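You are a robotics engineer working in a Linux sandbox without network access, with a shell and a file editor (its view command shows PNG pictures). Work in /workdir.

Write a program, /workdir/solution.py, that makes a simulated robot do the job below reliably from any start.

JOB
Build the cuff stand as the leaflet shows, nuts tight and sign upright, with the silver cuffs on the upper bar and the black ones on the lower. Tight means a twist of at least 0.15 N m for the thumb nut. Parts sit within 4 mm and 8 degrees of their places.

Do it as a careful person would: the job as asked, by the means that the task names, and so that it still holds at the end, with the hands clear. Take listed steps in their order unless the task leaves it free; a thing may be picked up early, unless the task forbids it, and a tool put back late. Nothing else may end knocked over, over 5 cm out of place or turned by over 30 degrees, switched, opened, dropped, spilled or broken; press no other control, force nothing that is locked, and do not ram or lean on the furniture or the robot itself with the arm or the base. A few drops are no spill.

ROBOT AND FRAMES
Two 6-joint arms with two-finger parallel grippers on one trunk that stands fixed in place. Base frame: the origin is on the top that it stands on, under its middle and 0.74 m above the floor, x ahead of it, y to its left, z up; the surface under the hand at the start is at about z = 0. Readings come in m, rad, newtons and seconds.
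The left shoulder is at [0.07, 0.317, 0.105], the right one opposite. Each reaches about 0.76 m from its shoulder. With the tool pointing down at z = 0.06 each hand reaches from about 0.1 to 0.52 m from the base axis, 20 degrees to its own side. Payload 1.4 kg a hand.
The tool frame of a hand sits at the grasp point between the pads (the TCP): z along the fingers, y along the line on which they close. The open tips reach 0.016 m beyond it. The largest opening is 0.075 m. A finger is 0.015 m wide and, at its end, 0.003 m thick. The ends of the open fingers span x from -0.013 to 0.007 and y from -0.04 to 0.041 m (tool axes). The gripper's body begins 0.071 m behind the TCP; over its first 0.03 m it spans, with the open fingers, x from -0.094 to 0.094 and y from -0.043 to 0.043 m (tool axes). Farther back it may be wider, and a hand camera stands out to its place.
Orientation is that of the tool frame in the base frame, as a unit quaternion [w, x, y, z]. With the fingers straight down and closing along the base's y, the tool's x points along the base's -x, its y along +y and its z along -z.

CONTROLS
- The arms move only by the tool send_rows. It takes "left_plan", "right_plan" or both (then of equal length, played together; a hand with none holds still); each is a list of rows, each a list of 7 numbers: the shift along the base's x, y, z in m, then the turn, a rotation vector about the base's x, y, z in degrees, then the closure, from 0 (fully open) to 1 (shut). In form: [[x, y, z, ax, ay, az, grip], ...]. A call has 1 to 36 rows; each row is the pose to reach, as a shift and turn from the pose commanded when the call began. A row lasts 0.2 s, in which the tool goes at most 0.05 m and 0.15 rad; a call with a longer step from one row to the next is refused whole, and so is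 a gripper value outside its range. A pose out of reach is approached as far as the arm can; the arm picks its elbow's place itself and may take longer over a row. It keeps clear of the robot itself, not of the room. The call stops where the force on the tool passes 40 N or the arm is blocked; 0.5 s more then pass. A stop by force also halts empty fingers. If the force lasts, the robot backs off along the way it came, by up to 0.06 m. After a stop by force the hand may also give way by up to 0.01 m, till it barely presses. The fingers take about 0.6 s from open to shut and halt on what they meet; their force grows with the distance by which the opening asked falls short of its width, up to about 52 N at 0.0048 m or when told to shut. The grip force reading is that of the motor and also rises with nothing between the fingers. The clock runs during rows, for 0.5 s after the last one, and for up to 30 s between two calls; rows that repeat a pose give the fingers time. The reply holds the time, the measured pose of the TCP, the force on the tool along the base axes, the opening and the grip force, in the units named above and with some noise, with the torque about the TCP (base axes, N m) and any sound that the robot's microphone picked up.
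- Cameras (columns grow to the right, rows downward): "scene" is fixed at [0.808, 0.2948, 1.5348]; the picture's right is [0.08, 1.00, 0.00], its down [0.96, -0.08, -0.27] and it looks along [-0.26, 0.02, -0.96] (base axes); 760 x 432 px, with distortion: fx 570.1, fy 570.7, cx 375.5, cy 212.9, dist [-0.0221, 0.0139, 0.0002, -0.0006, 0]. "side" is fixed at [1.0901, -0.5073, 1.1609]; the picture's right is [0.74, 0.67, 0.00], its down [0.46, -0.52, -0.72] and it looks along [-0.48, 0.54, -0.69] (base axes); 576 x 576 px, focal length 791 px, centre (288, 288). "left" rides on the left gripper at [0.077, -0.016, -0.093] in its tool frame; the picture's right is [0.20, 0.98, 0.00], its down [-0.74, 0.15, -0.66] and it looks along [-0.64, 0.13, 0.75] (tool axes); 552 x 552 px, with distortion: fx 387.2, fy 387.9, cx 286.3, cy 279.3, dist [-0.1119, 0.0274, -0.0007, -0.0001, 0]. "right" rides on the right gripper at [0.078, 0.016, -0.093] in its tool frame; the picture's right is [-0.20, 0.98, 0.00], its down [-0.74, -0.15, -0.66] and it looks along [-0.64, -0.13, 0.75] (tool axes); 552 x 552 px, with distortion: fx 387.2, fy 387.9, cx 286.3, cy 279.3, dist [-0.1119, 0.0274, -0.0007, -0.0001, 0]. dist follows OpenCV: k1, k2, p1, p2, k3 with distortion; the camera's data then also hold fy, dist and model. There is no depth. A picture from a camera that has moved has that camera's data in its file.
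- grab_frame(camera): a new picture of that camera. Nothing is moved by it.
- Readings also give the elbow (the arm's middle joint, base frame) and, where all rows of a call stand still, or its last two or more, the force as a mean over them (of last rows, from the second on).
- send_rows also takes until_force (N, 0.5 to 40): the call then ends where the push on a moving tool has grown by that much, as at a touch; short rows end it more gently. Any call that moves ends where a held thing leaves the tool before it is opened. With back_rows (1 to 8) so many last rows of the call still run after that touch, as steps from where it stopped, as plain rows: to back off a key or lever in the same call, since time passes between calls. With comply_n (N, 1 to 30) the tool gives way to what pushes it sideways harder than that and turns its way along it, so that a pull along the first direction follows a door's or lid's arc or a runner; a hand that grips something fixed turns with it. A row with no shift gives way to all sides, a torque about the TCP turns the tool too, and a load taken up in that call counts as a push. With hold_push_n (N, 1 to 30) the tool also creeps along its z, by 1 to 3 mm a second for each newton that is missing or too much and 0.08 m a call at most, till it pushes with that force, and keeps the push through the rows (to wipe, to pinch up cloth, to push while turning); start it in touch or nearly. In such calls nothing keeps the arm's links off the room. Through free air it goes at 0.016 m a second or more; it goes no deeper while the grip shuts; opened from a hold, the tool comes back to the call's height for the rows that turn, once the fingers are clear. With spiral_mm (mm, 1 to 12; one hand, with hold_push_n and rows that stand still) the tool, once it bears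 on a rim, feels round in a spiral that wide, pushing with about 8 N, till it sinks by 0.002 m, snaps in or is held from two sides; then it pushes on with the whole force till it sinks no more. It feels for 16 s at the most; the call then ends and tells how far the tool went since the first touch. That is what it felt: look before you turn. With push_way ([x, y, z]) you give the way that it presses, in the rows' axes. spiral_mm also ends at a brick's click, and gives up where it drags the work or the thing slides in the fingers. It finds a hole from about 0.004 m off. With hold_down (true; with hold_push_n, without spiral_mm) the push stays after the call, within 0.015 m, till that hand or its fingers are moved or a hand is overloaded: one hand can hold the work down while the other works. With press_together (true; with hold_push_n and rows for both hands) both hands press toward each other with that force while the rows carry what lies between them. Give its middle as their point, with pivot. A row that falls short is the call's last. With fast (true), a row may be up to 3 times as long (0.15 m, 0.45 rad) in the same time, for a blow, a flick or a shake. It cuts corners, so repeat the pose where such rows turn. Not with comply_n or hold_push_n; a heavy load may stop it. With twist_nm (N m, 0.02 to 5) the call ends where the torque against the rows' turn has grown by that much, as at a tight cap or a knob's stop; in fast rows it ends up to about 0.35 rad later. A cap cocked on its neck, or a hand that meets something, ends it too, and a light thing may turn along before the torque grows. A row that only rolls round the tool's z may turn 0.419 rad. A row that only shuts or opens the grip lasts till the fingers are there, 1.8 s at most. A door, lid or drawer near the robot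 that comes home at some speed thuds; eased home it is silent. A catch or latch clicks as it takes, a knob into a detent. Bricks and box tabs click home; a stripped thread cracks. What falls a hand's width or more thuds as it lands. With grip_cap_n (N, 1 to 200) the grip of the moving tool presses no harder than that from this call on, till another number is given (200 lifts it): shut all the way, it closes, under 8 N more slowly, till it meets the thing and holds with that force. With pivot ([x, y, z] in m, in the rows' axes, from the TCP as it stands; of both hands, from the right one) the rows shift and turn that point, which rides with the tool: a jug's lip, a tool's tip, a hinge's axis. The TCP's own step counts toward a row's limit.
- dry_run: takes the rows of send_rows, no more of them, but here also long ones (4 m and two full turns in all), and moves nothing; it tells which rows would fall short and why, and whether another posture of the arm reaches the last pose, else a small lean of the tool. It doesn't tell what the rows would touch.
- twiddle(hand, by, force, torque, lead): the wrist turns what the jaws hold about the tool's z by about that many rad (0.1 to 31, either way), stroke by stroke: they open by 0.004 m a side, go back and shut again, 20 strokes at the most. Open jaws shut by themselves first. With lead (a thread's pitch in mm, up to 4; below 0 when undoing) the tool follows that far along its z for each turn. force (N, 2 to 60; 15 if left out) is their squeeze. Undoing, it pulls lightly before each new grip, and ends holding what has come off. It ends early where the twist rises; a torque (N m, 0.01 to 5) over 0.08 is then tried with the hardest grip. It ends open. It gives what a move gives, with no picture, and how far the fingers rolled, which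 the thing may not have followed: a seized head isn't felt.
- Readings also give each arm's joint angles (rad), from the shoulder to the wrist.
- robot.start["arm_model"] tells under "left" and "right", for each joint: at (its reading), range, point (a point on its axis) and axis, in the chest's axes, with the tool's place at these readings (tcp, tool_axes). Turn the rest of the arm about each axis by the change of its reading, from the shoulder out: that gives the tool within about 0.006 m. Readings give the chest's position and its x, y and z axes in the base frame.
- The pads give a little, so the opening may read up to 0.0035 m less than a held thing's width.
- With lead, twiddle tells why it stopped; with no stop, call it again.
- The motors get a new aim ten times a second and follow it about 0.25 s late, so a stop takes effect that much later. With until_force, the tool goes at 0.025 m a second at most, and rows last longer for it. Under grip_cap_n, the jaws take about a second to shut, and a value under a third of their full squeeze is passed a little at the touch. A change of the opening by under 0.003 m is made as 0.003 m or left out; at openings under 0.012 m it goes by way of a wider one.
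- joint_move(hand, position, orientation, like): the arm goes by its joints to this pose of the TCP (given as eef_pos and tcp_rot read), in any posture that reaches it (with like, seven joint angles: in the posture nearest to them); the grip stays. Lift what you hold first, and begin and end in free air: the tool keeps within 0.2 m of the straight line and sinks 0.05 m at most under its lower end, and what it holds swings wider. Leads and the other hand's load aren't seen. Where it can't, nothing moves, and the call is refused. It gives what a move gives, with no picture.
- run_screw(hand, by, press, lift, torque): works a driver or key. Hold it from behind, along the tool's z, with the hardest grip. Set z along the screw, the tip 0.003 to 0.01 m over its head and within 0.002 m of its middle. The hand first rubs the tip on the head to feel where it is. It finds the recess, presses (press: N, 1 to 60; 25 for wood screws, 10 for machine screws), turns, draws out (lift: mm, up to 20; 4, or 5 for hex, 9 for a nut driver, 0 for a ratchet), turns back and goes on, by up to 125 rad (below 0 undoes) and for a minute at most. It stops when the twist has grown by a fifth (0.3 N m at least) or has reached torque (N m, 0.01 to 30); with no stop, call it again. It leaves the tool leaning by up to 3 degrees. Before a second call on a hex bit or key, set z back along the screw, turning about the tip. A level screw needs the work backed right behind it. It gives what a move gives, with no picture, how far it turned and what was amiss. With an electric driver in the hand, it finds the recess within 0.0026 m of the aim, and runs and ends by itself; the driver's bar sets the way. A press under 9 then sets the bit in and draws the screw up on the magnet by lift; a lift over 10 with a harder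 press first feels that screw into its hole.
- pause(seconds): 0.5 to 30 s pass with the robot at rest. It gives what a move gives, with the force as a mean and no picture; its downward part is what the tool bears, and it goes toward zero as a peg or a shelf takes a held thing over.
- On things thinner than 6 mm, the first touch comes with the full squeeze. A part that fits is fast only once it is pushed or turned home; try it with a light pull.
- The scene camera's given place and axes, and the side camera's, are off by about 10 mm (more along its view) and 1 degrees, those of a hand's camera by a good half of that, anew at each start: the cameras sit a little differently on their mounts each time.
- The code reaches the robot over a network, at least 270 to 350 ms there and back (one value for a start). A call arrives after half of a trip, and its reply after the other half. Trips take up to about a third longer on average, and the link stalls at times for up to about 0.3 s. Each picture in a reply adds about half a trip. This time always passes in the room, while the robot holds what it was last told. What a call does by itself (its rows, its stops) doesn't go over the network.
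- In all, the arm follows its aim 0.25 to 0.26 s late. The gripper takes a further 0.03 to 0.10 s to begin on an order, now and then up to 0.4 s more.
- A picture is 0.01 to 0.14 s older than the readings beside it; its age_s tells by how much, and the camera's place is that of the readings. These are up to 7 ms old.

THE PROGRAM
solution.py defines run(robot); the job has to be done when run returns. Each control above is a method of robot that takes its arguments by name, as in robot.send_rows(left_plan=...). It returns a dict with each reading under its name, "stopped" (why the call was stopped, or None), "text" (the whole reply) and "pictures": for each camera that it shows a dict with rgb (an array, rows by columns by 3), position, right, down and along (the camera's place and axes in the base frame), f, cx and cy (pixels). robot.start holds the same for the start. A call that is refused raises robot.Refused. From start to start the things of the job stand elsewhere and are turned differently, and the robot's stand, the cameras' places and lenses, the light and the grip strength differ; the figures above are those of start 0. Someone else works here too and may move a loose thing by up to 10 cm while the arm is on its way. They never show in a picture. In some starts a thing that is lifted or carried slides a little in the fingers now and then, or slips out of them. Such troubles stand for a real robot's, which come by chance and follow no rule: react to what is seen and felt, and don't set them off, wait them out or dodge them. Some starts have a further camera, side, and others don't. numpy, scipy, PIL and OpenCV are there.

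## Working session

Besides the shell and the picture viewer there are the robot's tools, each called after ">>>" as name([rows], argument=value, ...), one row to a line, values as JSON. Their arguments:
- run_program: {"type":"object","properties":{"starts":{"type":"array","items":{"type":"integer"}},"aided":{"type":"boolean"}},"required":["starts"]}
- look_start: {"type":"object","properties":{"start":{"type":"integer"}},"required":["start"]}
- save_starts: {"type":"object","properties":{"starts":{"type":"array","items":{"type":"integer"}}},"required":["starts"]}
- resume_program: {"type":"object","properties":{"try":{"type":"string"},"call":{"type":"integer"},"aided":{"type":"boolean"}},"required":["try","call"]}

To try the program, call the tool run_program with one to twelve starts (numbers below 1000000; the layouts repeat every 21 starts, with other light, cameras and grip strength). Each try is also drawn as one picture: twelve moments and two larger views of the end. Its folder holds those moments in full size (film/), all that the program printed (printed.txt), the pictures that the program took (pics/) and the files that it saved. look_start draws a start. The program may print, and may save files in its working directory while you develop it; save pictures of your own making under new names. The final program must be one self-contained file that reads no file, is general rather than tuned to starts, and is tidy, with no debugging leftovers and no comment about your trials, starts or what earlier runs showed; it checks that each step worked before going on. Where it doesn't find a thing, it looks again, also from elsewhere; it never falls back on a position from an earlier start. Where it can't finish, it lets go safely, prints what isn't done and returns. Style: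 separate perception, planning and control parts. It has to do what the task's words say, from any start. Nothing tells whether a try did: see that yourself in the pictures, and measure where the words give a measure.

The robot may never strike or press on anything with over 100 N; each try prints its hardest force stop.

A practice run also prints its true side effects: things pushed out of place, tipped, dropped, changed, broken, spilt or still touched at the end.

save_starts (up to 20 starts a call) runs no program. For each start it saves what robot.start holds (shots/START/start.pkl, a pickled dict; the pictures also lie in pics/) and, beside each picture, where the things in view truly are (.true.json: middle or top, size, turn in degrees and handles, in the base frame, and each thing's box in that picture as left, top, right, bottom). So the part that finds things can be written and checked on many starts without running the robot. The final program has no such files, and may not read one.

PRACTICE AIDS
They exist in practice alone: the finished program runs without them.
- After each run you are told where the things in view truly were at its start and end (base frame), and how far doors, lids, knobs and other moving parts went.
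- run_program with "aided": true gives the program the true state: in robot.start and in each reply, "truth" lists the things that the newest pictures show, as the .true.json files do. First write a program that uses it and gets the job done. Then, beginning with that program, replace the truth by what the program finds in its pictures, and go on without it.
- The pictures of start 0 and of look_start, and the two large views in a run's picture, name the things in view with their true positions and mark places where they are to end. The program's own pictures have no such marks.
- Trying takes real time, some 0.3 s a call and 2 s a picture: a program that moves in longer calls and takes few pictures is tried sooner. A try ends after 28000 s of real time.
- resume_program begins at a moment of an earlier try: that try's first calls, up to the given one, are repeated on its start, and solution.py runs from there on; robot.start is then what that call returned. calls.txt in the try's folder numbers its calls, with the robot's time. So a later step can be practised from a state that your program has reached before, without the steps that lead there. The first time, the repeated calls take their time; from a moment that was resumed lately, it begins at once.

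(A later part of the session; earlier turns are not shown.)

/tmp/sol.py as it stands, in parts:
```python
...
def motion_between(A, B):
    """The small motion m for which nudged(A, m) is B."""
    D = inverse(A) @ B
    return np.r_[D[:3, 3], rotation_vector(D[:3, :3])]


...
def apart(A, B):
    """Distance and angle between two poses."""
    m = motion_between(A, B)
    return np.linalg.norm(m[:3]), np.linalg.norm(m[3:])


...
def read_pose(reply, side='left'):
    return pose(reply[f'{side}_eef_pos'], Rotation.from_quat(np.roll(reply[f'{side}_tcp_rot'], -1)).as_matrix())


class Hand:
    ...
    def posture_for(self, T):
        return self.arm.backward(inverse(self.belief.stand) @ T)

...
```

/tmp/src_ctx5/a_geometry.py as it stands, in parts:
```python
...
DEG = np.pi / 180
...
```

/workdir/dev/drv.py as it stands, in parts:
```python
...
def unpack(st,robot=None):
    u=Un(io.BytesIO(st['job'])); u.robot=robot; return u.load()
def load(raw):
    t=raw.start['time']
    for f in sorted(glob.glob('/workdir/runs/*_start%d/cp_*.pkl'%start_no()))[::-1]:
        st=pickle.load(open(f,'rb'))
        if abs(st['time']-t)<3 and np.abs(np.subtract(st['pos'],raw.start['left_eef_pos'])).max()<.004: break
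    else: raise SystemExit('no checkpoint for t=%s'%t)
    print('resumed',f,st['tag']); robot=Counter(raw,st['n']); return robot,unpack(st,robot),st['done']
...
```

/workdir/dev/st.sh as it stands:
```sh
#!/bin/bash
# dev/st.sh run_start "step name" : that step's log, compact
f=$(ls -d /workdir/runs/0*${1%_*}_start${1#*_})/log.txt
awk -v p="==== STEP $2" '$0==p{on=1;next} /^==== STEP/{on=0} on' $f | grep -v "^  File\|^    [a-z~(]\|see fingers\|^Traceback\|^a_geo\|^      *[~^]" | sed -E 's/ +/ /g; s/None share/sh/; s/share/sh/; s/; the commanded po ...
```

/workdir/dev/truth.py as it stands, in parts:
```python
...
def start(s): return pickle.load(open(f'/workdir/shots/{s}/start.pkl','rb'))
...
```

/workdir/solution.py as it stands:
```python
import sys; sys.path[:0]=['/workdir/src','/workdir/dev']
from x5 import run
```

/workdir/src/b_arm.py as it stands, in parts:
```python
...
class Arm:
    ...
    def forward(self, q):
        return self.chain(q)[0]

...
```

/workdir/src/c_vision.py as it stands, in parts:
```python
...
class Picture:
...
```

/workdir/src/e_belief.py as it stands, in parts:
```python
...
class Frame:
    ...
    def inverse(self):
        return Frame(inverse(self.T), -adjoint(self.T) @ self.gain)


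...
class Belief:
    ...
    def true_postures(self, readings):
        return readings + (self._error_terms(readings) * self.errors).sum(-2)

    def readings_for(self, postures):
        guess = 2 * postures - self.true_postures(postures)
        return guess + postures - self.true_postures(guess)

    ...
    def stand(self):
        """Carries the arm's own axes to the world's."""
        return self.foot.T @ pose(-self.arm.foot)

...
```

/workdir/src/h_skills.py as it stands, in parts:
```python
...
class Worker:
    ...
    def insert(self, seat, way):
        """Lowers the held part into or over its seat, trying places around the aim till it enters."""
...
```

```bash
cd /workdir; ls runs/044_start31/cp_*; cat > dev/t34.py <<'E'
import sys,glob,pickle
sys.path.insert(0,'/workdir/dev')
from drv import *
for f in sorted(glob.glob('/workdir/runs/%s/cp_*.pkl'%sys.argv[1])):
    st=pickle.load(open(f,'rb')); job=unpack(st); b=job.belief
    print(st['tag'],[(x.name,'%.0e'%np.abs(x.T[:3,:3]@x.T[:3,:3].T-np.eye(3)).max()) for x in b.bodies if x.T is not None and np.abs(x.T[:3,:3]@x.T[:3,:3].T-np.eye(3)).max()>1e-6])
    h=job.hand; T=h.wanted
    q=h.posture_for(T); r=b.readings_for(q); print('   ',apart(T,b.stand@b.arm.forward(b.true_postures(r))), np.round(r/DEG,1))
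E
cd dev; python3 t34.py 044_start31; cat ../src/b_arm.py | sed -n 1,163p
```

```text
runs/044_start31/cp_0027.pkl
runs/044_start31/cp_0041.pkl
runs/044_start31/cp_0059.pkl
runs/044_start31/cp_0132.pkl
finding the parts []
    (np.float64(1.3268803999369475e-06), np.float64(5.686487780189684e-06)) [-48.1  16.5  88.3  52.9  70.2 -42.9]
placing the base []
    (np.float64(1.4639973656449416e-06), np.float64(6.1901533507358955e-06)) [ -9.   -9.3 122.6  44.   69.4 -41.6]
making room []
    (np.float64(2.699534516788014e-06), np.float64(1.1603984739156673e-05)) [-64.3  33.3  70.6  64.4  82.1 -42.6]
sign []
    (np.float64(8.86594039895356e-07), np.float64(4.045361575365979e-06)) [  5.1 -19.7 129.   51.   78.2 -28.1]
from a_geometry import *  # dev


# ----------------------------------------------------------------------------------------------
# The left arm: kinematics, its errors, and the room that it takes up
# ----------------------------------------------------------------------------------------------

CAMERA_MOUNT = pose((0.0776, -0.0162, -0.0935), Rotation.from_matrix(
    [[0.2037, -0.7385, -0.6427], [0.9790, 0.1536, 0.1337], [0.0, -0.6565, 0.7543]]).as_matrix())
FULL_OPENING = 0.075


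class Arm:
    """Closed-form kinematics, measured off the robot's arm model. Works on stacks of postures."""

    def __init__(self, model, chest):
        self.joints = [i for i, axis in enumerate(model['axis']) if np.linalg.norm(axis) > 0.5]
        self.limits = np.array(model['range'])[self.joints]
        square = np.array([0, 0, 1, 0, 1, 0]) * np.pi / 2
        T, points = pose(), []
        for i, angle in zip(self.joints, square):
            point = np.add(model['point'][i], chest)
            points.append(carry(T, point))
            T = T @ pose(point) @ turn(unit(model['axis'][i]), angle - model['at'][i]) @ pose(-point)
        tcp = carry(T, np.add(model['tcp'], chest))
        self.foot = points[0] * [1, 1, 0]
        self.shoulder = (points[1] - self.foot)[[0, 2]]
        self.upper = points[2][2] - points[1][2]
        self.fore = (points[3] - points[2])[[0, 2]]
        self.wrist = points[4][0] - points[3][0]
        self.tool = np.array([points[5][2] - tcp[2], 0, tcp[0] - points[4][0]])

    def chain(self, q):
        """Tool poses, and the shoulder, elbow, forearm ends, wrist centre and the wrist's axes."""
        q = np.asarray(q, float)
        q1, q2, q3, q4, q5, q6 = np.moveaxis(q[..., None], -2, 0)
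        out, side = np.cos(q1) * X - np.sin(q1) * Y, np.sin(q1) * X + np.cos(q1) * Y

        def pitched(angle):
            return np.cos(angle) * out - np.sin(angle) * Z, np.sin(angle) * out + np.cos(angle) * Z

        shoulder = self.foot + self.shoulder[0] * out + self.shoulder[1] * Z
        elbow = shoulder + self.upper * pitched(q2)[1]
        ahead, up = pitched(q2 + q3 - np.pi / 2)
        knuckle = elbow + self.fore[1] * up
        bend = knuckle + self.fore[0] * ahead
        ahead, up = pitched(q2 + q3 + q4 - np.pi / 2)
        centre = bend + self.wrist * ahead
        z, across = np.sin(q5) * ahead - np.cos(q5) * side, np.cos(q5) * ahead + np.sin(q5) * side
        x, y = -np.cos(q6) * up - np.sin(q6) * across, np.cos(q6) * across - np.sin(q6) * up
        T = np.zeros(q.shape[:-1] + (4, 4))
        T[..., :3, :] = np.stack([x, y, z, centre + self.tool[0] * x + self.tool[2] * z], axis=-1)
        T[..., 3, 3] = 1
        return T, (shoulder, elbow, knuckle, bend, centre, side, up)

    def forward(self, q):
        return self.chain(q)[0]

    def backward(self, T):
        """Postures for tool poses, not held to the joints' limits; NaN where out of reach."""
        x, _, z, at = np.moveaxis(np.asarray(T)[..., :3, :], -1, 0)
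        centre = at - self.tool[0] * x - self.tool[2] * z - self.foot
        q1 = -np.arctan2(centre[..., 1], centre[..., 0])
        cos, sin = np.cos(q1)[..., None], np.sin(q1)[..., None]
        out, side = cos * X - sin * Y, sin * X + cos * Y
        q5 = np.arccos(np.clip(-(z * side).sum(-1), -1, 1))
        pitch = np.arctan2(-z[..., 2], (z * out).sum(-1))
        up = np.sin(pitch)[..., None] * out + np.cos(pitch)[..., None] * Z
        q6 = np.arctan2((x * np.cross(z, up)).sum(-1), -(x * up).sum(-1))
        far = (centre * out).sum(-1) - self.shoulder[0] - self.wrist * np.cos(pitch)
        high = centre[..., 2] - self.shoulder[1] + self.wrist * np.sin(pitch)
        fore = np.linalg.norm(self.fore)
        cosine = (far ** 2 + high ** 2 - self.upper ** 2 - fore ** 2) / (2 * self.upper * fore)
        fold = np.where(np.abs(cosine) < 1, np.arccos(np.clip(cosine, -1, 1)), np.nan)
        q2 = np.arctan2(far, high) - np.arctan2(fore * np.sin(fold), self.upper + fore * np.cos(fold))
        q3 = fold + np.arctan2(self.fore[1], self.fore[0])
        return np.stack([q1, q2, q3, pitch - q2 - q3 + np.pi / 2, q5, q6], axis=-1)

    def weight_torques(self, q, load):
        """Rough torque of gravity on each joint (N m), with a load (kg) at the fingers."""
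        T, (shoulder, elbow, knuckle, bend, centre, side, up) = self.chain(q)
        z, tcp = T[..., :3, 2], T[..., :3, 3]
        masses = [(1, (shoulder + elbow) / 2, 1.4), (2, (knuckle + bend) / 2, 1.0), (3, (bend + centre) / 2, 0.45),
                  (5, centre + 0.045 * z + 0.002 * T[..., :3, 0], 0.95), (5, tcp, load)]
        joints = [(shoulder, 0 * side), (shoulder, side), (elbow, side), (bend, side), (centre, up), (centre, -z)]
        return np.stack([sum(9.81 * mass * (axis * np.cross(Z, at - point)).sum(-1)
                             for link, at, mass in masses if link >= j)
                         for j, (point, axis) in enumerate(joints)], axis=-1)

    def room(self, q):
        """Least distance of any joint from the end of its useful range (rad); negative if beyond."""
        low = np.maximum(self.limits[:, 0], [-1.9, -0.85, 0.42, -1.5, 0.25, -3])
        high = np.minimum(self.limits[:, 1], [1.3, 2.0, 2.75, 2.0, 2.89, 3])
        return np.nan_to_num(np.minimum(q - low, high - q).min(-1), nan=-1.0)

    def link_balls(self, q):
        """Centres and radii of balls that cover the upper arm, the forearm and the wrist."""
        _, (shoulder, elbow, knuckle, bend, centre, side, up) = self.chain(q)
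        balls = [(shoulder + s * (elbow - shoulder), 0.04) for s in np.linspace(0, 1, 7)]
        balls += [(knuckle + s * (bend - knuckle), 0.038) for s in np.linspace(0, 1, 7)]
        balls += [(bend + k * 0.025 * side, 0.04) for k in (-1, 1)]
        balls += [(centre + 0.06 * up, 0.042), ((centre + bend) / 2 + 0.045 * up, 0.04)]
        return np.stack([b[0] for b in balls], axis=-2), np.array([b[1] for b in balls])

    def own_gap(self, q):
        """How far the hand is from the arm's foot and upper arm."""
        links, thick = self.link_balls(q)
        centres, radii = carry(self.forward(q), HAND_BALLS[:, :3]), HAND_BALLS[:, 3]
        upper = np.linalg.norm(centres[..., None, :] - links[..., None, :7, :], axis=-1) - thick[:7]
        return (np.minimum(upper.min(-1), FOOT.distance(centres - self.foot)) - radii).min(-1)


FINGER_SECTIONS = [(15.4, -6, 2.8), (0, -16.7, 5.0), (-13, -28.5, 7.6), (-34, -48, 16), (-47, -68, 21),
                   (-55, -94, 24), (-71, -94, 24)]
FINGER_FRONT = 7.3
FINGER_OUTLINE = [(7.54, 19.77, -42.93), (7.15, 7.57, -12.83), (7.0, 2.78, 15.02), (6.45, -0.06, 14.21),
                  (-4.03, -0.02, 14.27), (-16.54, -0.06, 0.16), (-47.84, 2.08, -34.42)]


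def hand_shape(opening):
    """The hand as its own camera sees it; only the fingers' outline is matched to pictures."""
    solids, edges = [box((-85, 14), 130, (-95, -61))], []
    for sign in (-1, 1):
        def place(x, y, z):
            return np.array([x, sign * (opening / 2 / MM + y), z]) * MM

        for sections in (FINGER_SECTIONS[:3], FINGER_SECTIONS[2:5], FINGER_SECTIONS[4:]):
            solids.append(Solid([place(x, y, z) for z, back, thick in sections
                                 for x in (FINGER_FRONT, back) for y in (max(-0.06 * z, 0), thick)]))
        corners = np.array([place(*c) for c in FINGER_OUTLINE])
        for a, b in list(zip(corners, corners[1:]))[:6 if opening > (0.055 if sign < 0 else 0.03) else 2]:
            toward = unit(CAMERA_MOUNT[:3, 3] - a)
            edges.append((a + 0.1 * (b - a), b + 0.1 * (a - b), toward, toward))
    return Shape(solids), Shape(solids, edges=edges, spacing=1.5, bare=True, swell=0.001)


def finger_balls():
    """Balls (x, y, z, radius in the tool's axes) that cover the shut fingers."""
    balls = []
    levels, backs, thicks = np.array(FINGER_SECTIONS[::-1], float).T
    for z in (14, 10, 6, 1, -5, -12, -20, -29, -39, -50, -61):
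        back, radius = np.interp(z, levels, backs), np.interp(z, levels, thicks) / 2
        for x in np.linspace(FINGER_FRONT - radius, back + radius, int((FINGER_FRONT - back) / (radius + 4)) + 2):
            balls += [(x, sign * radius, z, radius) for sign in (-1, 1)]
    return np.array(balls) * MM


def palm_balls():
    """The same for the gripper's body, the wrist and the camera on its stalk."""
    balls = [(x, y, -81, 13) for x in np.linspace(-82, 2, 5) for y in np.linspace(-36, 36, 5)]
    balls += [(-44, 0, z, 33) for z in range(-110, -200, -20)] + [(-78, 0, -103, 22)]
    balls += [(82 - 100 * s, -17 + 13 * s, -105 - 20 * s, 8) for s in np.linspace(0.2, 1, 7)] + [(82, -17, -103, 20)]
    return np.array(balls) * MM


FINGER_BALLS, PALM_BALLS = finger_balls(), palm_balls()
HAND_BALLS = np.vstack([PALM_BALLS, np.array([(0, y, z, 8) for y in (-35, 0, 35) for z in (8, -25)]) * MM])
FOOT = prism(12, [(0, 149), (135, 149)])


def opened_fingers(openings):
    """The finger balls' centres for each opening."""
    return FINGER_BALLS[:, :3] + np.sign(FINGER_BALLS[:, 1:2]) * Y * np.asarray(openings)[..., None, None] / 2
```

```bash
cd /workdir/dev; cat > t35.py <<'E'
import sys,glob,pickle
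sys.path.insert(0,'/workdir/dev')
from drv import *
for s in range(0,119):
    try: st=pickle.load(open('/workdir/shots/%d/start.pkl'%s,'rb'))
    except Exception as e: continue
    M=inverse(read_pose(st))@Picture(st['pictures']['left']).given_pose
    d=motion_between(CAMERA_MOUNT,M)*np.repeat([1000,57.3],3)
    if np.abs(d[:3]).max()>0.5 or np.abs(d[3:]).max()>0.2: print(s,np.round(d,1))
print(st['pictures']['left'].keys())
E
python3 t35.py; sed -n 1,75p ../src/c_vision.py
```

```text
1 [ 0.3  0.5  0.7  0.  -0.1  0.1]
2 [ 0.6  0.6  0.4  0.1 -0.1  0. ]
3 [-0.7  0.2 -0.1  0.1  0.   0. ]
4 [ 0.5  0.4  0.8 -0.1 -0.1  0.1]
6 [ 0.   0.5  0.3 -0.   0.1  0.1]
7 [ 0.6 -0.6 -0.2  0.  -0.1 -0. ]
10 [0.1 1.  0.7 0.  0.  0. ]
11 [ 0.7  0.1  0.6 -0.  -0.   0.2]
13 [-0.2 -0.3 -0.5 -0.1 -0.1 -0. ]
14 [-0.8  0.5  0.4  0.1 -0.1 -0. ]
15 [-0.4 -0.6 -0.3  0.1 -0.   0.1]
17 [ 0.6 -0.6 -0.  -0.1  0.1  0. ]
18 [-0.2  0.3  0.6 -0.   0.   0.1]
21 [ 0.9 -0.1  0.1 -0.  -0.1 -0.1]
22 [ 0.1  0.4  0.6 -0.  -0.  -0. ]
23 [ 0.5  0.6  0.9 -0.  -0.1  0. ]
24 [ 0.6 -0.4  0.3 -0.   0.1  0.1]
25 [ 0.5 -0.5  0.  -0.1 -0.   0.1]
29 [-0.2  0.6  0.9  0.  -0.1  0. ]
30 [ 0.5  0.2  0.6 -0.1  0.   0. ]
31 [ 0.6 -4.1 -0.1  0.1 -0.  -0. ]
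33 [-0.6 -0.1  0.4 -0.   0.   0.1]
34 [-0.1  0.5  0.7  0.   0.1  0.1]
36 [ 0.8 -0.3  0.2 -0.   0.   0. ]
37 [ 0.6 -0.4 -0.3  0.  -0.   0. ]
38 [-0.7 -0.6  0.1 -0.  -0.   0.1]
39 [ 0.5  0.5  0.5 -0.   0.1  0. ]
60 [ 0.6  0.1  0.3  0.  -0.1  0.1]
61 [ 1.   0.3  0.2  0.  -0.1  0. ]
62 [-0.6  0.3  0.1 -0.   0.   0.1]
66 [ 0.2  0.2  0.6  0.   0.1 -0. ]
67 [ 0.4  0.4  0.7 -0.1 -0.   0. ]
68 [-0.2  0.7  0.3  0.1 -0.1 -0.1]
69 [-0.  -0.6 -0.2 -0.1 -0.1  0.1]
71 [ 0.7  0.   0.4  0.  -0.   0.2]
72 [-0.3 -0.5 -0.1 -0.1 -0.   0.1]
74 [ 0.9 -0.1 -0.3 -0.  -0.1  0.1]
76 [-0.5 -0.6 -0.1 -0.1 -0.  -0. ]
78 [-0.5 -0.3 -0.   0.   0.   0.1]
79 [-0.1 -0.6 -0.3 -0.   0.   0.2]
81 [ 0.5 -0.1 -0.3  0.   0.1  0.1]
82 [-0.7  0.2  0.4 -0.1 -0.1  0.2]
83 [ 0.6  0.1  0.   0.  -0.  -0.1]
84 [ 0.3 -0.  -0.4  0.2 -0.1 -0.1]
88 [ 0.6 -0.3 -0.  -0.1 -0.1  0. ]
89 [ 0.7 -0.4 -0.1 -0.  -0.   0.1]
92 [ 0.4  0.5  0.5  0.  -0.2  0.1]
95 [ 0.6  0.2 -0.  -0.1  0.   0.2]
96 [-0.1  0.4  0.9 -0.1 -0.1  0.1]
97 [ 1.1 -0.   0.1  0.1 -0.1  0. ]
98 [ 0.1  0.6  0.7 -0.  -0.  -0. ]
99 [ 0.6  0.8  0.4 -0.   0.1  0.1]
100 [-0.4  0.6  0.5 -0.1 -0.   0.1]
101 [ 0.9 -0.1 -0.2 -0.  -0.1  0. ]
102 [ 0.6  0.3  0.3 -0.   0.1  0.1]
104 [ 0.1 -0.6 -0.2 -0.1  0.   0.1]
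107 [ 0.9 -0.   0.1  0.1 -0.2  0.1]
110 [ 0.7  0.2  0.7  0.  -0.2  0. ]
111 [ 0.2  0.1  0.8 -0.2  0.   0. ]
112 [-0.6 -0.1 -0.2 -0.   0.   0.1]
113 [-0.3  0.6  0.1  0.1  0.1 -0. ]
115 [-0.3  0.6  0.7  0.   0.1  0. ]
117 [ 0.9 -0.   0.3  0.   0.1 -0.1]
118 [ 0.8 -0.4  0.5 -0.  -0.  -0. ]
dict_keys(['position', 'right', 'down', 'along', 'f', 'cx', 'cy', 'fy', 'dist', 'model', 'age_s', 'rgb'])
from d_parts import *  # dev


# ----------------------------------------------------------------------------------------------
# Perception: pictures, and matching a shape's edges to them
# ----------------------------------------------------------------------------------------------

# Brightness, redness and yellowness against the board's (logarithms), and how much each varies.
MATERIALS = {
    'board': ((-0.1, 0.0, 0.0), (0.3, 0.045, 0.05)),
    'table': ((0.05, 0.18, 0.16), (0.25, 0.04, 0.05)),
    'oak': ((-0.2, 0.27, 0.27), (0.3, 0.035, 0.045)),
    'dark wood': ((-0.35, 0.4, 0.2), (0.3, 0.07, 0.08)),
    'velvet': ((-0.47, 0.88, -0.2), (0.4, 0.2, 0.13)),
    'brass': ((-0.15, 0.23, 0.54), (0.45, 0.06, 0.14)),
    'glare': ((0.6, 0.08, 0.1), (0.15, 0.07, 0.2)),
    'black': ((-0.8, 0.1, -0.02), (0.25, 0.05, 0.06)),
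    'silver': ((-0.1, 0.1, -0.01), (0.25, 0.04, 0.06)),
    'cream': ((0.15, 0.09, 0.0), (0.4, 0.07, 0.06)),
}


def tones_of(rgb):
    red, green, blue = np.moveaxis(np.log(rgb + 8), -1, 0)
    return np.stack([(red + green + blue) / 3, red - green, green - blue], axis=-1)


def unlikeness(tones, material):
    """How many deviations, squared, tones against the board's are from a material's."""
    mean, deviation = MATERIALS[material]
    return (((tones - mean) / deviation) ** 2).sum(-1)


def sample(image, pixels):
    """The image's values at fractional pixels."""
    flat = np.float32(pixels).reshape(-1, 2)
    count = len(flat)
    grid = np.resize(flat, (count // 1000 + 1, 1000, 2))
    values = cv2.remap(image, grid, None, cv2.INTER_LINEAR, borderMode=cv2.BORDER_REPLICATE)
    return values.reshape(-1, *image.shape[2:])[:count].reshape(*np.shape(pixels)[:-1], *image.shape[2:])


class Picture:
    DIRECTIONS, GAMMA = 12, 2.2

    def __init__(self, data):
        self.data, self.rgb = data, np.float32(data['rgb'])
        self.size = np.array(self.rgb.shape[1::-1])
        self.focal = np.array([data['f'], data.get('fy', data['f'])])
        self.centre = np.array([data['cx'], data['cy']])
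        self.lens = np.array(data.get('dist', np.zeros(5)), float)
        axes = np.array([data['right'], data['down'], data['along']]).T
        self.given_pose = pose(data['position'], Rotation.from_matrix(axes).as_matrix())
        smooth = cv2.GaussianBlur(self.rgb, (0, 0), 0.8)
        red, green, blue = np.moveaxis(smooth, 2, 0)
        total = red + green + blue + 60
        self.tones = np.dstack([np.sqrt(total / 100), 3 * (red - green) / total,
                                1.5 * (red + green - 2 * blue) / total])
        self.slopes = [cv2.Scharr(self.tones, -1, 1 - k, k, scale=1 / 32) for k in (0, 1)]
        self.light = cv2.GaussianBlur((self.rgb / 255) ** self.GAMMA, (0, 0), 0.6)
        self.edge_maps = {}

    def beads(self):
        """The picture at half its size, bright where it shows a fine pattern and dark elsewhere."""
        disc = cv2.getStructuringElement(cv2.MORPH_ELLIPSE, (9, 9))
        grey = cv2.GaussianBlur(np.sqrt(self.rgb.mean(2) / 255), (0, 0), 0.6)
        fine = cv2.morphologyEx(grey, cv2.MORPH_CLOSE, disc) - cv2.morphologyEx(grey, cv2.MORPH_OPEN, disc)
        fine = cv2.morphologyEx(cv2.morphologyEx(fine, cv2.MORPH_CLOSE, disc), cv2.MORPH_OPEN, disc)
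        return self.shrunk(0.5, np.dstack([150 + 100 * np.clip(fine / 0.05 - 0.6, 0, 1)] * 3))

    def shrunk(self, scale, rgb):
        """A smaller picture of the same camera, made from an image of this one's size."""
        (f, fy), (cx, cy) = self.focal * scale, (self.centre + 0.5) * scale - 0.5
        rgb = cv2.resize(rgb, None, fx=scale, fy=scale, interpolation=cv2.INTER_AREA)
```

```bash
cd /workdir; ls runs/044_start31 | head -20; sed -n 1,8p runs/044_start31/calls.txt | cut -c1-300; cat runs/044_start31/pics/062_left.json; python3 - <<'E'
import pickle
st=pickle.load(open('/workdir/shots/31/start.pkl','rb'))
print({k:v for k,v in st.items() if k not in('pictures','arm_model','truth','text')})
print(st['text'][:3000] if 'text' in st else '')
print({k:v for k,v in st['pictures']['left'].items() if k!='rgb'})
E
```

```text
calls.txt
cp_0027.pkl
cp_0041.pkl
cp_0059.pkl
cp_0132.pkl
end.pkl
film
film.png
log.txt
pics
printed.txt
solution.py
v_006.pkl
v_008.pkl
v_010.pkl
v_012.pkl
v_014.pkl
v_016.pkl
v_018.pkl
v_020.pkl
1 13.6 s send_rows
2 16.0 s send_rows
3 16.3 s grab_frame
4 17.4 s grab_frame
5 21.3 s send_rows
6 21.6 s grab_frame
7 26.0 s send_rows
8 26.3 s grab_frame
{'stopped': None, 'time': 0.0, 'left_eef_pos': [0.399, 0.2972, 0.1229], 'left_tcp_rot': [0.003, -0.002, 1.0, -0.003], 'left_contact_force': [-0.8, 0.4, 0.0], 'left_torque': [-0.04, -0.03, 0.01], 'left_width': 0.075, 'left_grip_force': 0.1, 'left_joint angles': [0.003, 0.431, 0.0, 1.307, 1.4, 1.566, 0.009], 'left_elbow': [0.1901, 0.2992, 0.345], 'right_eef_pos': [0.3995, -0.2978, 0.1309], 'right_tcp_rot': [0.003, 0.001, 1.0, 0.003], 'right_contact_force': [-0.8, 0.1, 0.1], 'right_torque': [-0.02, -0.02, 0.01], 'right_width': 0.075, 'right_grip_force': 0.0, 'right_joint angles': [0.003, 0.435, 0.0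, 1.271, 1.429, 1.566, 0.005], 'right_elbow': [0.1908, -0.299, 0.3447], 'chest position': [0.0001, 0.0001, 0.1049], 'chest axes': [[1.0, 0.0, 0.0], [0.0, 1.0, 0.0], [0.0, 0.0, 1.0]]}
time: 0.0
left_eef_pos: [0.399, 0.2972, 0.1229]
left_tcp_rot: [0.003, -0.002, 1.0, -0.003]
left_contact_force: [-0.8, 0.4, 0.0]
left_torque: [-0.04, -0.03, 0.01]
left_width: 0.075
left_grip_force: 0.1
left_joint angles: [0.003, 0.431, 0.0, 1.307, 1.4, 1.566, 0.009]
left_elbow: [0.1901, 0.2992, 0.345]
right_eef_pos: [0.3995, -0.2978, 0.1309]
right_tcp_rot: [0.003, 0.001, 1.0, 0.003]
right_contact_force: [-0.8, 0.1, 0.1]
right_torque: [-0.02, -0.02, 0.01]
right_width: 0.075
right_grip_force: 0.0
right_joint angles: [0.003, 0.435, 0.0, 1.271, 1.429, 1.566, 0.005]
right_elbow: [0.1908, -0.299, 0.3447]
chest position: [0.0001, 0.0001, 0.1049]
chest axes: [[1.0, 0.0, 0.0], [0.0, 1.0, 0.0], [0.0, 0.0, 1.0]]
{'position': array([0.3177, 0.2812, 0.2134]), 'right': array([-0.2075,  0.9782, -0.0072]), 'down': array([0.7349, 0.1608, 0.6588]), 'along': array([ 0.6456,  0.1315, -0.7523]), 'f': 387.2, 'cx': 286.3, 'cy': 279.3, 'fy': 387.9, 'dist': array([-1.119e-01,  2.740e-02, -7.000e-04, -1.000e-04,  0.000e+00]), 'model': 'radial', 'age_s': 0.045}cat: runs/044_start31/pics/062_left.json: No such file or directory
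```

```bash
cd /workdir; cat dev/use.sh; cat dev/x5.py; cat > dev/x7.py <<'E'
from drv import *
def run(robot):
    K=np.repeat([1000,57.3],3); np.set_printoptions(suppress=True,precision=2)
    print('start',motion_between(CAMERA_MOUNT,inverse(read_pose(robot.start))@Picture(robot.start['pictures']['left']).given_pose)*K)
    for k in range(4):
        r=robot.send_rows(left_plan=[[0,0,0.005,3,4,7,0],[0,0,0.01,4,5,8,0]])
        g=robot.grab_frame(camera='left')
        if k==0: print([x for x in g])
        P=Picture(g['pictures']['left']).given_pose
        print('prev',motion_between(CAMERA_MOUNT,inverse(read_pose(r))@P)*K, 'own', motion_between(CAMERA_MOUNT,inverse(read_pose(g))@P)*K if 'left_eef_pos' in g else None)
E
bash dev/use.sh x7; cat solution.py
```

```text
#!/bin/bash
# make solution.py a stub that runs a dev script
echo "import sys; sys.path[:0]=['/workdir/src','/workdir/dev']
from $1 import run" > /workdir/solution.py
from drv import *
def run(raw): main(raw,'sign')
import sys; sys.path[:0]=['/workdir/src','/workdir/dev']
from x7 import run
```

>>> run_program(starts=[31,97,10])

```text
start 31: the program ran to its end; ended at 6 s after 8 calls; force stops 0; side effects: none; picture: runs/045_start31/film.png
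truly, at the start (base frame, m): stand base middle [0.249, 0.336, 0.022], turned 90.0 degrees; short post middle [0.266, 0.564, 0.019], turned -71.0 degrees; velvet bar middle [0.203, 0.066, 0.032], turned 90.0 degrees; black polish cuff middle [0.412, 0.152, 0.04], turned -179.0 degrees; black polish cuff middle [0.294, 0.188, 0.04], turned -78.0 degrees; tall post middle [0.196, 0.607, 0.019], turned -15.0 degrees; velvet bar middle [0.276, -0.021, 0.032], turned 97.0 degrees; silver cuff middle [0.407, 0.613, 0.04], turned -89.0 degrees; silver cuff middle [0.439, 0.726, 0.04], turned 50.0 degrees; cream sign middle [0.405, 0.405, 0.037], turned 90.0 degrees; thumb nut middle [0.392, 0.074, 0.015], turned -179.0 degrees; thumb nut middle [0.302, 0.483, 0.015], turned -17.0 degrees; sign holder middle [0.405, 0.405, 0.016], turned 90.0 degrees; green work board middle [0.309, 0.335, 0.005], turned 90.0 degrees; boxed cuff middle [0.185, -0.345, 0.034], turned 180.0 degrees; boxed cuff middle [0.185, -0.44, 0.034], turned 180.0 degrees
truly, at the end (base frame, m): stand base middle [0.249, 0.336, 0.022], turned 90.0 degrees; short post middle [0.266, 0.564, 0.019], turned -71.0 degrees; velvet bar middle [0.203, 0.066, 0.032], turned 90.0 degrees; black polish cuff middle [0.412, 0.152, 0.04], turned -179.0 degrees; black polish cuff middle [0.294, 0.188, 0.04], turned -78.0 degrees; tall post middle [0.196, 0.607, 0.019], turned -15.0 degrees; velvet bar middle [0.276, -0.021, 0.032], turned 97.0 degrees; silver cuff middle [0.407, 0.613, 0.04], turned -89.0 degrees; silver cuff middle [0.439, 0.726, 0.04], turned 50.0 degrees; cream sign middle [0.405, 0.405, 0.037], turned 90.0 degrees; thumb nut middle [0.392, 0.074, 0.015], turned -179.0 degrees; thumb nut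 middle [0.302, 0.483, 0.015], turned -17.0 degrees; sign holder middle [0.405, 0.405, 0.016], turned 90.0 degrees; green work board middle [0.309, 0.335, 0.005], turned 90.0 degrees; boxed cuff middle [0.185, -0.345, 0.034], turned 180.0 degrees; boxed cuff middle [0.185, -0.44, 0.034], turned 180.0 degrees
start [ 0.64 -4.09 -0.1   0.09 -0.   -0.  ]
['stopped', 'text', 'taken', 'pictures']
prev [ 0.4  -4.11  0.04  0.05 -0.05 -0.04] own None
prev [ 0.03 -4.17 -0.17  0.09 -0.15 -0.12] own None
prev [ 0.67 -4.23  0.1  -0.03 -0.04 -0.06] own None
prev [ 0.38 -4.01 -0.02  0.03  0.03 -0.07] own None

start 97: the program ran to its end; ended at 7 s after 8 calls; force stops 0; side effects: none; picture: runs/045_start97/film.png
truly, at the start (base frame, m): stand base middle [0.348, 0.412, 0.022], turned 91.0 degrees; short post middle [0.361, 0.64, 0.019], turned -73.0 degrees; velvet bar middle [0.336, 0.086, 0.032], turned 90.0 degrees; black polish cuff middle [0.524, 0.191, 0.04], turned -94.0 degrees; black polish cuff middle [0.535, 0.094, 0.04], turned -34.0 degrees; tall post middle [0.29, 0.682, 0.019], turned -15.0 degrees; velvet bar middle [0.396, 0.142, 0.032], turned 91.0 degrees; silver cuff middle [0.423, 0.725, 0.04], turned 158.0 degrees; silver cuff middle [0.473, 0.822, 0.04], turned 37.0 degrees; cream sign middle [0.502, 0.483, 0.037], turned 91.0 degrees; thumb nut middle [0.557, 0.272, 0.015], turned 175.0 degrees; thumb nut middle [0.462, 0.282, 0.015], turned 133.0 degrees; boxed cuff middle [0.285, -0.295, 0.034], turned 180.0 degrees; green work board middle [0.408, 0.412, 0.005], turned 91.0 degrees; boxed cuff middle [0.285, -0.39, 0.034], turned 180.0 degrees; sign holder middle [0.502, 0.483, 0.016], turned 91.0 degrees
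truly, at the end (base frame, m): stand base middle [0.348, 0.412, 0.022], turned 91.0 degrees; short post middle [0.361, 0.64, 0.019], turned -73.0 degrees; velvet bar middle [0.336, 0.086, 0.032], turned 90.0 degrees; black polish cuff middle [0.524, 0.191, 0.04], turned -94.0 degrees; black polish cuff middle [0.535, 0.094, 0.04], turned -34.0 degrees; tall post middle [0.29, 0.682, 0.019], turned -15.0 degrees; velvet bar middle [0.396, 0.142, 0.032], turned 91.0 degrees; silver cuff middle [0.423, 0.725, 0.04], turned 158.0 degrees; silver cuff middle [0.473, 0.822, 0.04], turned 37.0 degrees; cream sign middle [0.502, 0.483, 0.037], turned 91.0 degrees; thumb nut middle [0.557, 0.272, 0.015], turned 175.0 degrees; thumb nut middle [0.462, 0.282, 0.015], turned 133.0 degrees; boxed cuff middle [0.285, -0.295, 0.034], turned 180.0 degrees; green work board middle [0.408, 0.412, 0.005], turned 91.0 degrees; boxed cuff middle [0.285, -0.39, 0.034], turned 180.0 degrees; sign holder middle [0.502, 0.483, 0.016], turned 91.0 degrees
start [ 1.08 -0.04  0.05  0.05 -0.1   0.03]
['stopped', 'text', 'taken', 'pictures']
prev [ 0.92  0.24  0.47 -0.04 -0.12  0.09] own None
prev [ 0.68 -0.21  0.63  0.03 -0.02 -0.03] own None
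prev [ 0.86  0.09  0.25  0.12 -0.1  -0.06] own None
prev [ 1.01 -0.05  0.15  0.11 -0.11  0.04] own None

start 10: the program ran to its end; ended at 7 s after 8 calls; force stops 0; side effects: none; picture: runs/045_start10/film.png
truly, at the start (base frame, m): stand base middle [0.249, 0.336, 0.022], turned 90.0 degrees; short post middle [0.266, 0.564, 0.019], turned -71.0 degrees; velvet bar middle [0.203, 0.066, 0.032], turned 90.0 degrees; black polish cuff middle [0.412, 0.152, 0.04], turned -179.0 degrees; black polish cuff middle [0.294, 0.188, 0.04], turned -78.0 degrees; tall post middle [0.196, 0.607, 0.019], turned -15.0 degrees; velvet bar middle [0.276, -0.021, 0.032], turned 97.0 degrees; silver cuff middle [0.407, 0.613, 0.04], turned -89.0 degrees; silver cuff middle [0.439, 0.726, 0.04], turned 50.0 degrees; cream sign middle [0.405, 0.405, 0.037], turned 90.0 degrees; thumb nut middle [0.392, 0.074, 0.015], turned -179.0 degrees; thumb nut middle [0.302, 0.483, 0.015], turned -17.0 degrees; sign holder middle [0.405, 0.405, 0.016], turned 90.0 degrees; green work board middle [0.309, 0.335, 0.005], turned 90.0 degrees; boxed cuff middle [0.185, -0.345, 0.034], turned 180.0 degrees; boxed cuff middle [0.185, -0.44, 0.034], turned 180.0 degrees
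truly, at the end (base frame, m): stand base middle [0.249, 0.336, 0.022], turned 90.0 degrees; short post middle [0.266, 0.564, 0.019], turned -71.0 degrees; velvet bar middle [0.203, 0.066, 0.032], turned 90.0 degrees; black polish cuff middle [0.412, 0.152, 0.04], turned -179.0 degrees; black polish cuff middle [0.294, 0.188, 0.04], turned -78.0 degrees; tall post middle [0.196, 0.607, 0.019], turned -15.0 degrees; velvet bar middle [0.276, -0.021, 0.032], turned 97.0 degrees; silver cuff middle [0.407, 0.613, 0.04], turned -89.0 degrees; silver cuff middle [0.439, 0.726, 0.04], turned 50.0 degrees; cream sign middle [0.405, 0.405, 0.037], turned 90.0 degrees; thumb nut middle [0.392, 0.074, 0.015], turned -179.0 degrees; thumb nut middle [0.302, 0.483, 0.015], turned -17.0 degrees; sign holder middle [0.405, 0.405, 0.016], turned 90.0 degrees; green work board middle [0.309, 0.335, 0.005], turned 90.0 degrees; boxed cuff middle [0.185, -0.345, 0.034], turned 180.0 degrees; boxed cuff middle [0.185, -0.44, 0.034], turned 180.0 degrees
start [0.09 1.05 0.69 0.01 0.05 0.05]
['stopped', 'text', 'taken', 'pictures']
prev [-0.07  0.67  0.39 -0.08 -0.05 -0.03] own None
prev [ 0.21  0.85  0.39 -0.07 -0.03 -0.06] own None
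prev [-0.04  0.87  0.7   0.03 -0.05  0.02] own None
prev [ 0.27  0.53  0.72 -0.12 -0.06  0.01] own None
```

```bash
cd /workdir
for d in runs/037_* runs/043_* runs/044_*; do r=${d#runs/0}; r=${r/_start/_}; echo "$r: $(bash dev/st.sh $r sign | grep -E '^(entered|fitted|home)' | sed -E 's/entered/E/; s/home/H/; s/fitted/F/' | tr '\n' ' ' | cut -c1-330)"; done
```

```text
37_45: E 0.0 0.0 [-0.22 0.33 1.75] H [0.2 0.16 0.39] F [0.19 1.22 0.08 -3.09 0. -0.04] 
37_46: E 0.0 0.0 [-0.6 0.28 0.66] H [-0.76 0.27 -0.02] F [-0.11 0.48 -0.01 1.02 -0.03 0.28] 
37_47: E 0.0 0.0 [-0.13 -0.29 0.24] H [-0.89 -0.21 0.08] F [-0.27 0.15 0.07 0.07 0.02 -0.14] 
37_48: E 0.0 0.0 [0.17 0.15 1.17] H [0.89 0.34 -1.05] F [0.33 0.08 0.07 0.13 -0.02 -0.03] 
37_49: E 0.0 0.0 [-1.35 -0.17 3.91] E 0.0 -1.4 [-1.76 -0.26 3.84] E 0.0 1.4 [-0.9 -0.61 -0.7] H [-0.41 -1.08 -0.67] F [-0.1 0.32 -0.01 0.16 -0. -0.12] 
37_50: E 0.0 0.0 [0.32 -0.19 4.17] E 0.0 -1.4 [0.42 -0.43 -0.46] H [0.46 -1.23 -0.23] F [0.05 0.26 -0.01 -0.32 0.02 0.01] 
37_51: E 0.0 0.0 [-0.88 0.6 0.62] H [0.06 0.13 -0.26] F [0. -1.15 0. 5.64 -0. 0.12] 
37_52: 
37_53: E 0.0 0.0 [-0.44 0.06 -0.03] H [0.42 0.48 -0.07] F [-0.02 0.48 0.01 -0.13 0. -0.03] 
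37_54: E 0.0 0.0 [-0.31 -0.08 0.41] H [-0.48 -0.05 -0.36] F [-0.21 0.14 -0.02 0.19 -0.02 -0.25] 
37_55: E 0.0 0.0 [-0.13 -1.2 1.63] H [0.49 0.04 -0.32] F [0.12 0.17 0.05 -0.02 -0.02 -0.32] 
37_56: E 0.0 0.0 [0.56 -0.03 0.08] H [0.81 -0.15 -0.1] F [0.26 -0.28 0.12 -0.15 -0.06 0.12] 
43_52: E 0.0 0.0 [-0.05 0.51 -0.01] H [0.65 0. -0.97] F [0.15 0.75 0.05 -2.04 -0.01 -0.07] 
43_67: E 0.0 0.0 [-0.88 -1.09 2.8] E 0.0 -1.4 [-0.67 -0.65 1.61] H [-1.49 0.27 -9.64] F [0.66 -1.65 -0.01 5.09 0.04 0.05] 
44_30: E 0.0 0.0 [-0.26 0.12 1.15] H [-0.2 0.14 -0.23] F [-0.08 -1.2 -0.02 5.83 -0.01 -0.17] 
44_31: E 0.0 0.0 [1.59 0.16 4.28] E 0.0 -1.4 [1.74 1.34 2.23] H [1.34 1.31 4.3] H [-2.41 0.51 0.73] F [1.87 0.4 3.26 -0.18 6.15 0.3] H [1.06 0.19 5.66] H [-1.01 -0.39 0.79] F [1.78 0.22 3.88 -0.63 6.14 0.27] H [2.81 0.48 4.65] H [1.49 0.5 -0.99] F [0.02 -1.64 0.01 5.38 -0. 0.13] 
44_52: E 0.0 0.0 [0.74 0.76 0.24] H [0.58 0.01 -1.37] F [-0.16 0.98 -0. -2.43 -0.01 -0.01] 
44_67: E 0.0 0.0 [-0.5 -0.2 -0.03] H [0.57 0.12 -0.31] F [0.14 -0.03 0.02 -0.28 0.03 -0.07] 
```

```bash
cd /workdir; cat dev/ed.py; grep -n "CAMERA_MOUNT\|stances\|fallen" src/*.py dev/sim.py dev/t29.py dev/x6.py dev/t15.py | cut -c1-170; grep -n "Belief(" -r src dev/*.py | cut -c1-170
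```

```text
def sub(p,*pairs):
    p='/workdir/src/'+p; s=open(p).read()
    for a,b in pairs:
        assert s.count(a)==1,(p,a,s.count(a)); s=s.replace(a,b)
    open(p,'w').write(s)
def between(p,a,b,new):
    p='/workdir/src/'+p; s=open(p).read(); assert s.count(a)==1,(p,a,s.count(a)); i=s.index(a); j=s.index(b,i+1) if b else len(s)
    open(p,'w').write(s[:i]+new+s[j:])
src/b_arm.py:8:CAMERA_MOUNT = pose((0.0776, -0.0162, -0.0935), Rotation.from_matrix(
src/b_arm.py:132:            toward = unit(CAMERA_MOUNT[:3, 3] - a)
src/d_parts.py:56:    stances = [pose()]          # from there, the poses that look alike from afar
src/d_parts.py:89:    stances = [pose(), turn(Z, np.pi)]
src/d_parts.py:122:        self.stances = [pose(), shift(z=(2 * body + SPIGOT + 6) * MM) @ turn(X, np.pi)]
src/d_parts.py:139:    stances = list(turns(X, np.array([0, -14, 14, -30, 30, 90]) * DEG))
src/d_parts.py:158:    stances = [pose(), *(shift(z=0.006) @ turns(Z, np.arange(6) * 30 * DEG) @ turn(X, np.pi / 2))]
src/d_parts.py:174:    stances = [*turns(Z, np.array([0, -30, 30, -60, 60, 90]) * DEG),
src/e2_eyes.py:26:        belief.arrive(belief.arm.backward(self.picture.given_pose @ inverse(CAMERA_MOUNT)))
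src/e2_eyes.py:101:        """The same for a thing that was only sighted from afar, and may lie in any of its stances."""
src/e2_eyes.py:103:            self.choose_stance(body, body.kind.stances)
src/e2_eyes.py:106:    def choose_stance(self, body, stances):
src/e2_eyes.py:117:        if len(stances) > 1:
src/e2_eyes.py:118:            belief.attach(body, body.parent, max(stances, key=merit))
src/e3_finding.py:205:        """Looks in the picture for each thing that is missing; for what has fallen, on the base as well."""
src/e3_finding.py:208:            wanted = [body for body in self.missing() if ground is belief.board or body.fallen and body.kind.weight]
src/e3_finding.py:224:        body.state, body.T, body.fallen = MISSING, body.T if body is belief.base else None, True
src/e_belief.py:45:    fallen = False
src/e_belief.py:80:        self.place(self.camera, CAMERA_MOUNT, spread((3, 4, 5.5), 0.4), self.hand)
src/f_planning.py:116:    eyes = grasps @ CAMERA_MOUNT
src/f_planning.py:286:                strain[go] += 2 * room.hides(start[:3, 3], (takes[usable[k[go]], 0] @ CAMERA_MOUNT)[:, :3, 3])
src/f_planning.py:527:        eye = (inverse(body.T) @ CAMERA_MOUNT)[:3, 3]
src/h_skills.py:99:        body.state, body.fallen = SIGHTED, True
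src/i_job.py:61:            if body.fallen and body.kind.rolls and body.state == SURE:
src/i_job.py:62:                body.fallen = False
dev/t29.py:1:"""offline: parts dropped at random places and stances beside a built stand; can they be fetched?"""
src/h_skills.py:18:        self.belief = Belief(arm, arm.backward(read_pose(robot.start)), read_pose(robot.start, 'right'))
dev/p1.py:17:    b=Belief(arm,np.zeros(6),read_pose(d,'right')); b.errors*=0; fill(b,s); b.P*=1e-4; return b,Planner(b)
dev/p2.py:4:b=Belief(arm,np.zeros(6)); b.errors*=0; pl=Planner(b)
dev/t15.py:11:    r=R(); d=r.start=start(s); arm=Arm(d['arm_model']['left'],np.array(d['chest position'])); b=Belief(arm,arm.backward(read_pose(d)),read_pose(d,'right'))
dev/x1.py:4:    b=Belief(arm,arm.backward(read_pose(st))); h=Hand(robot,b)
dev/x2.py:6:    b=Belief(arm,arm.backward(read_pose(st))); h=Hand(robot,b)
```

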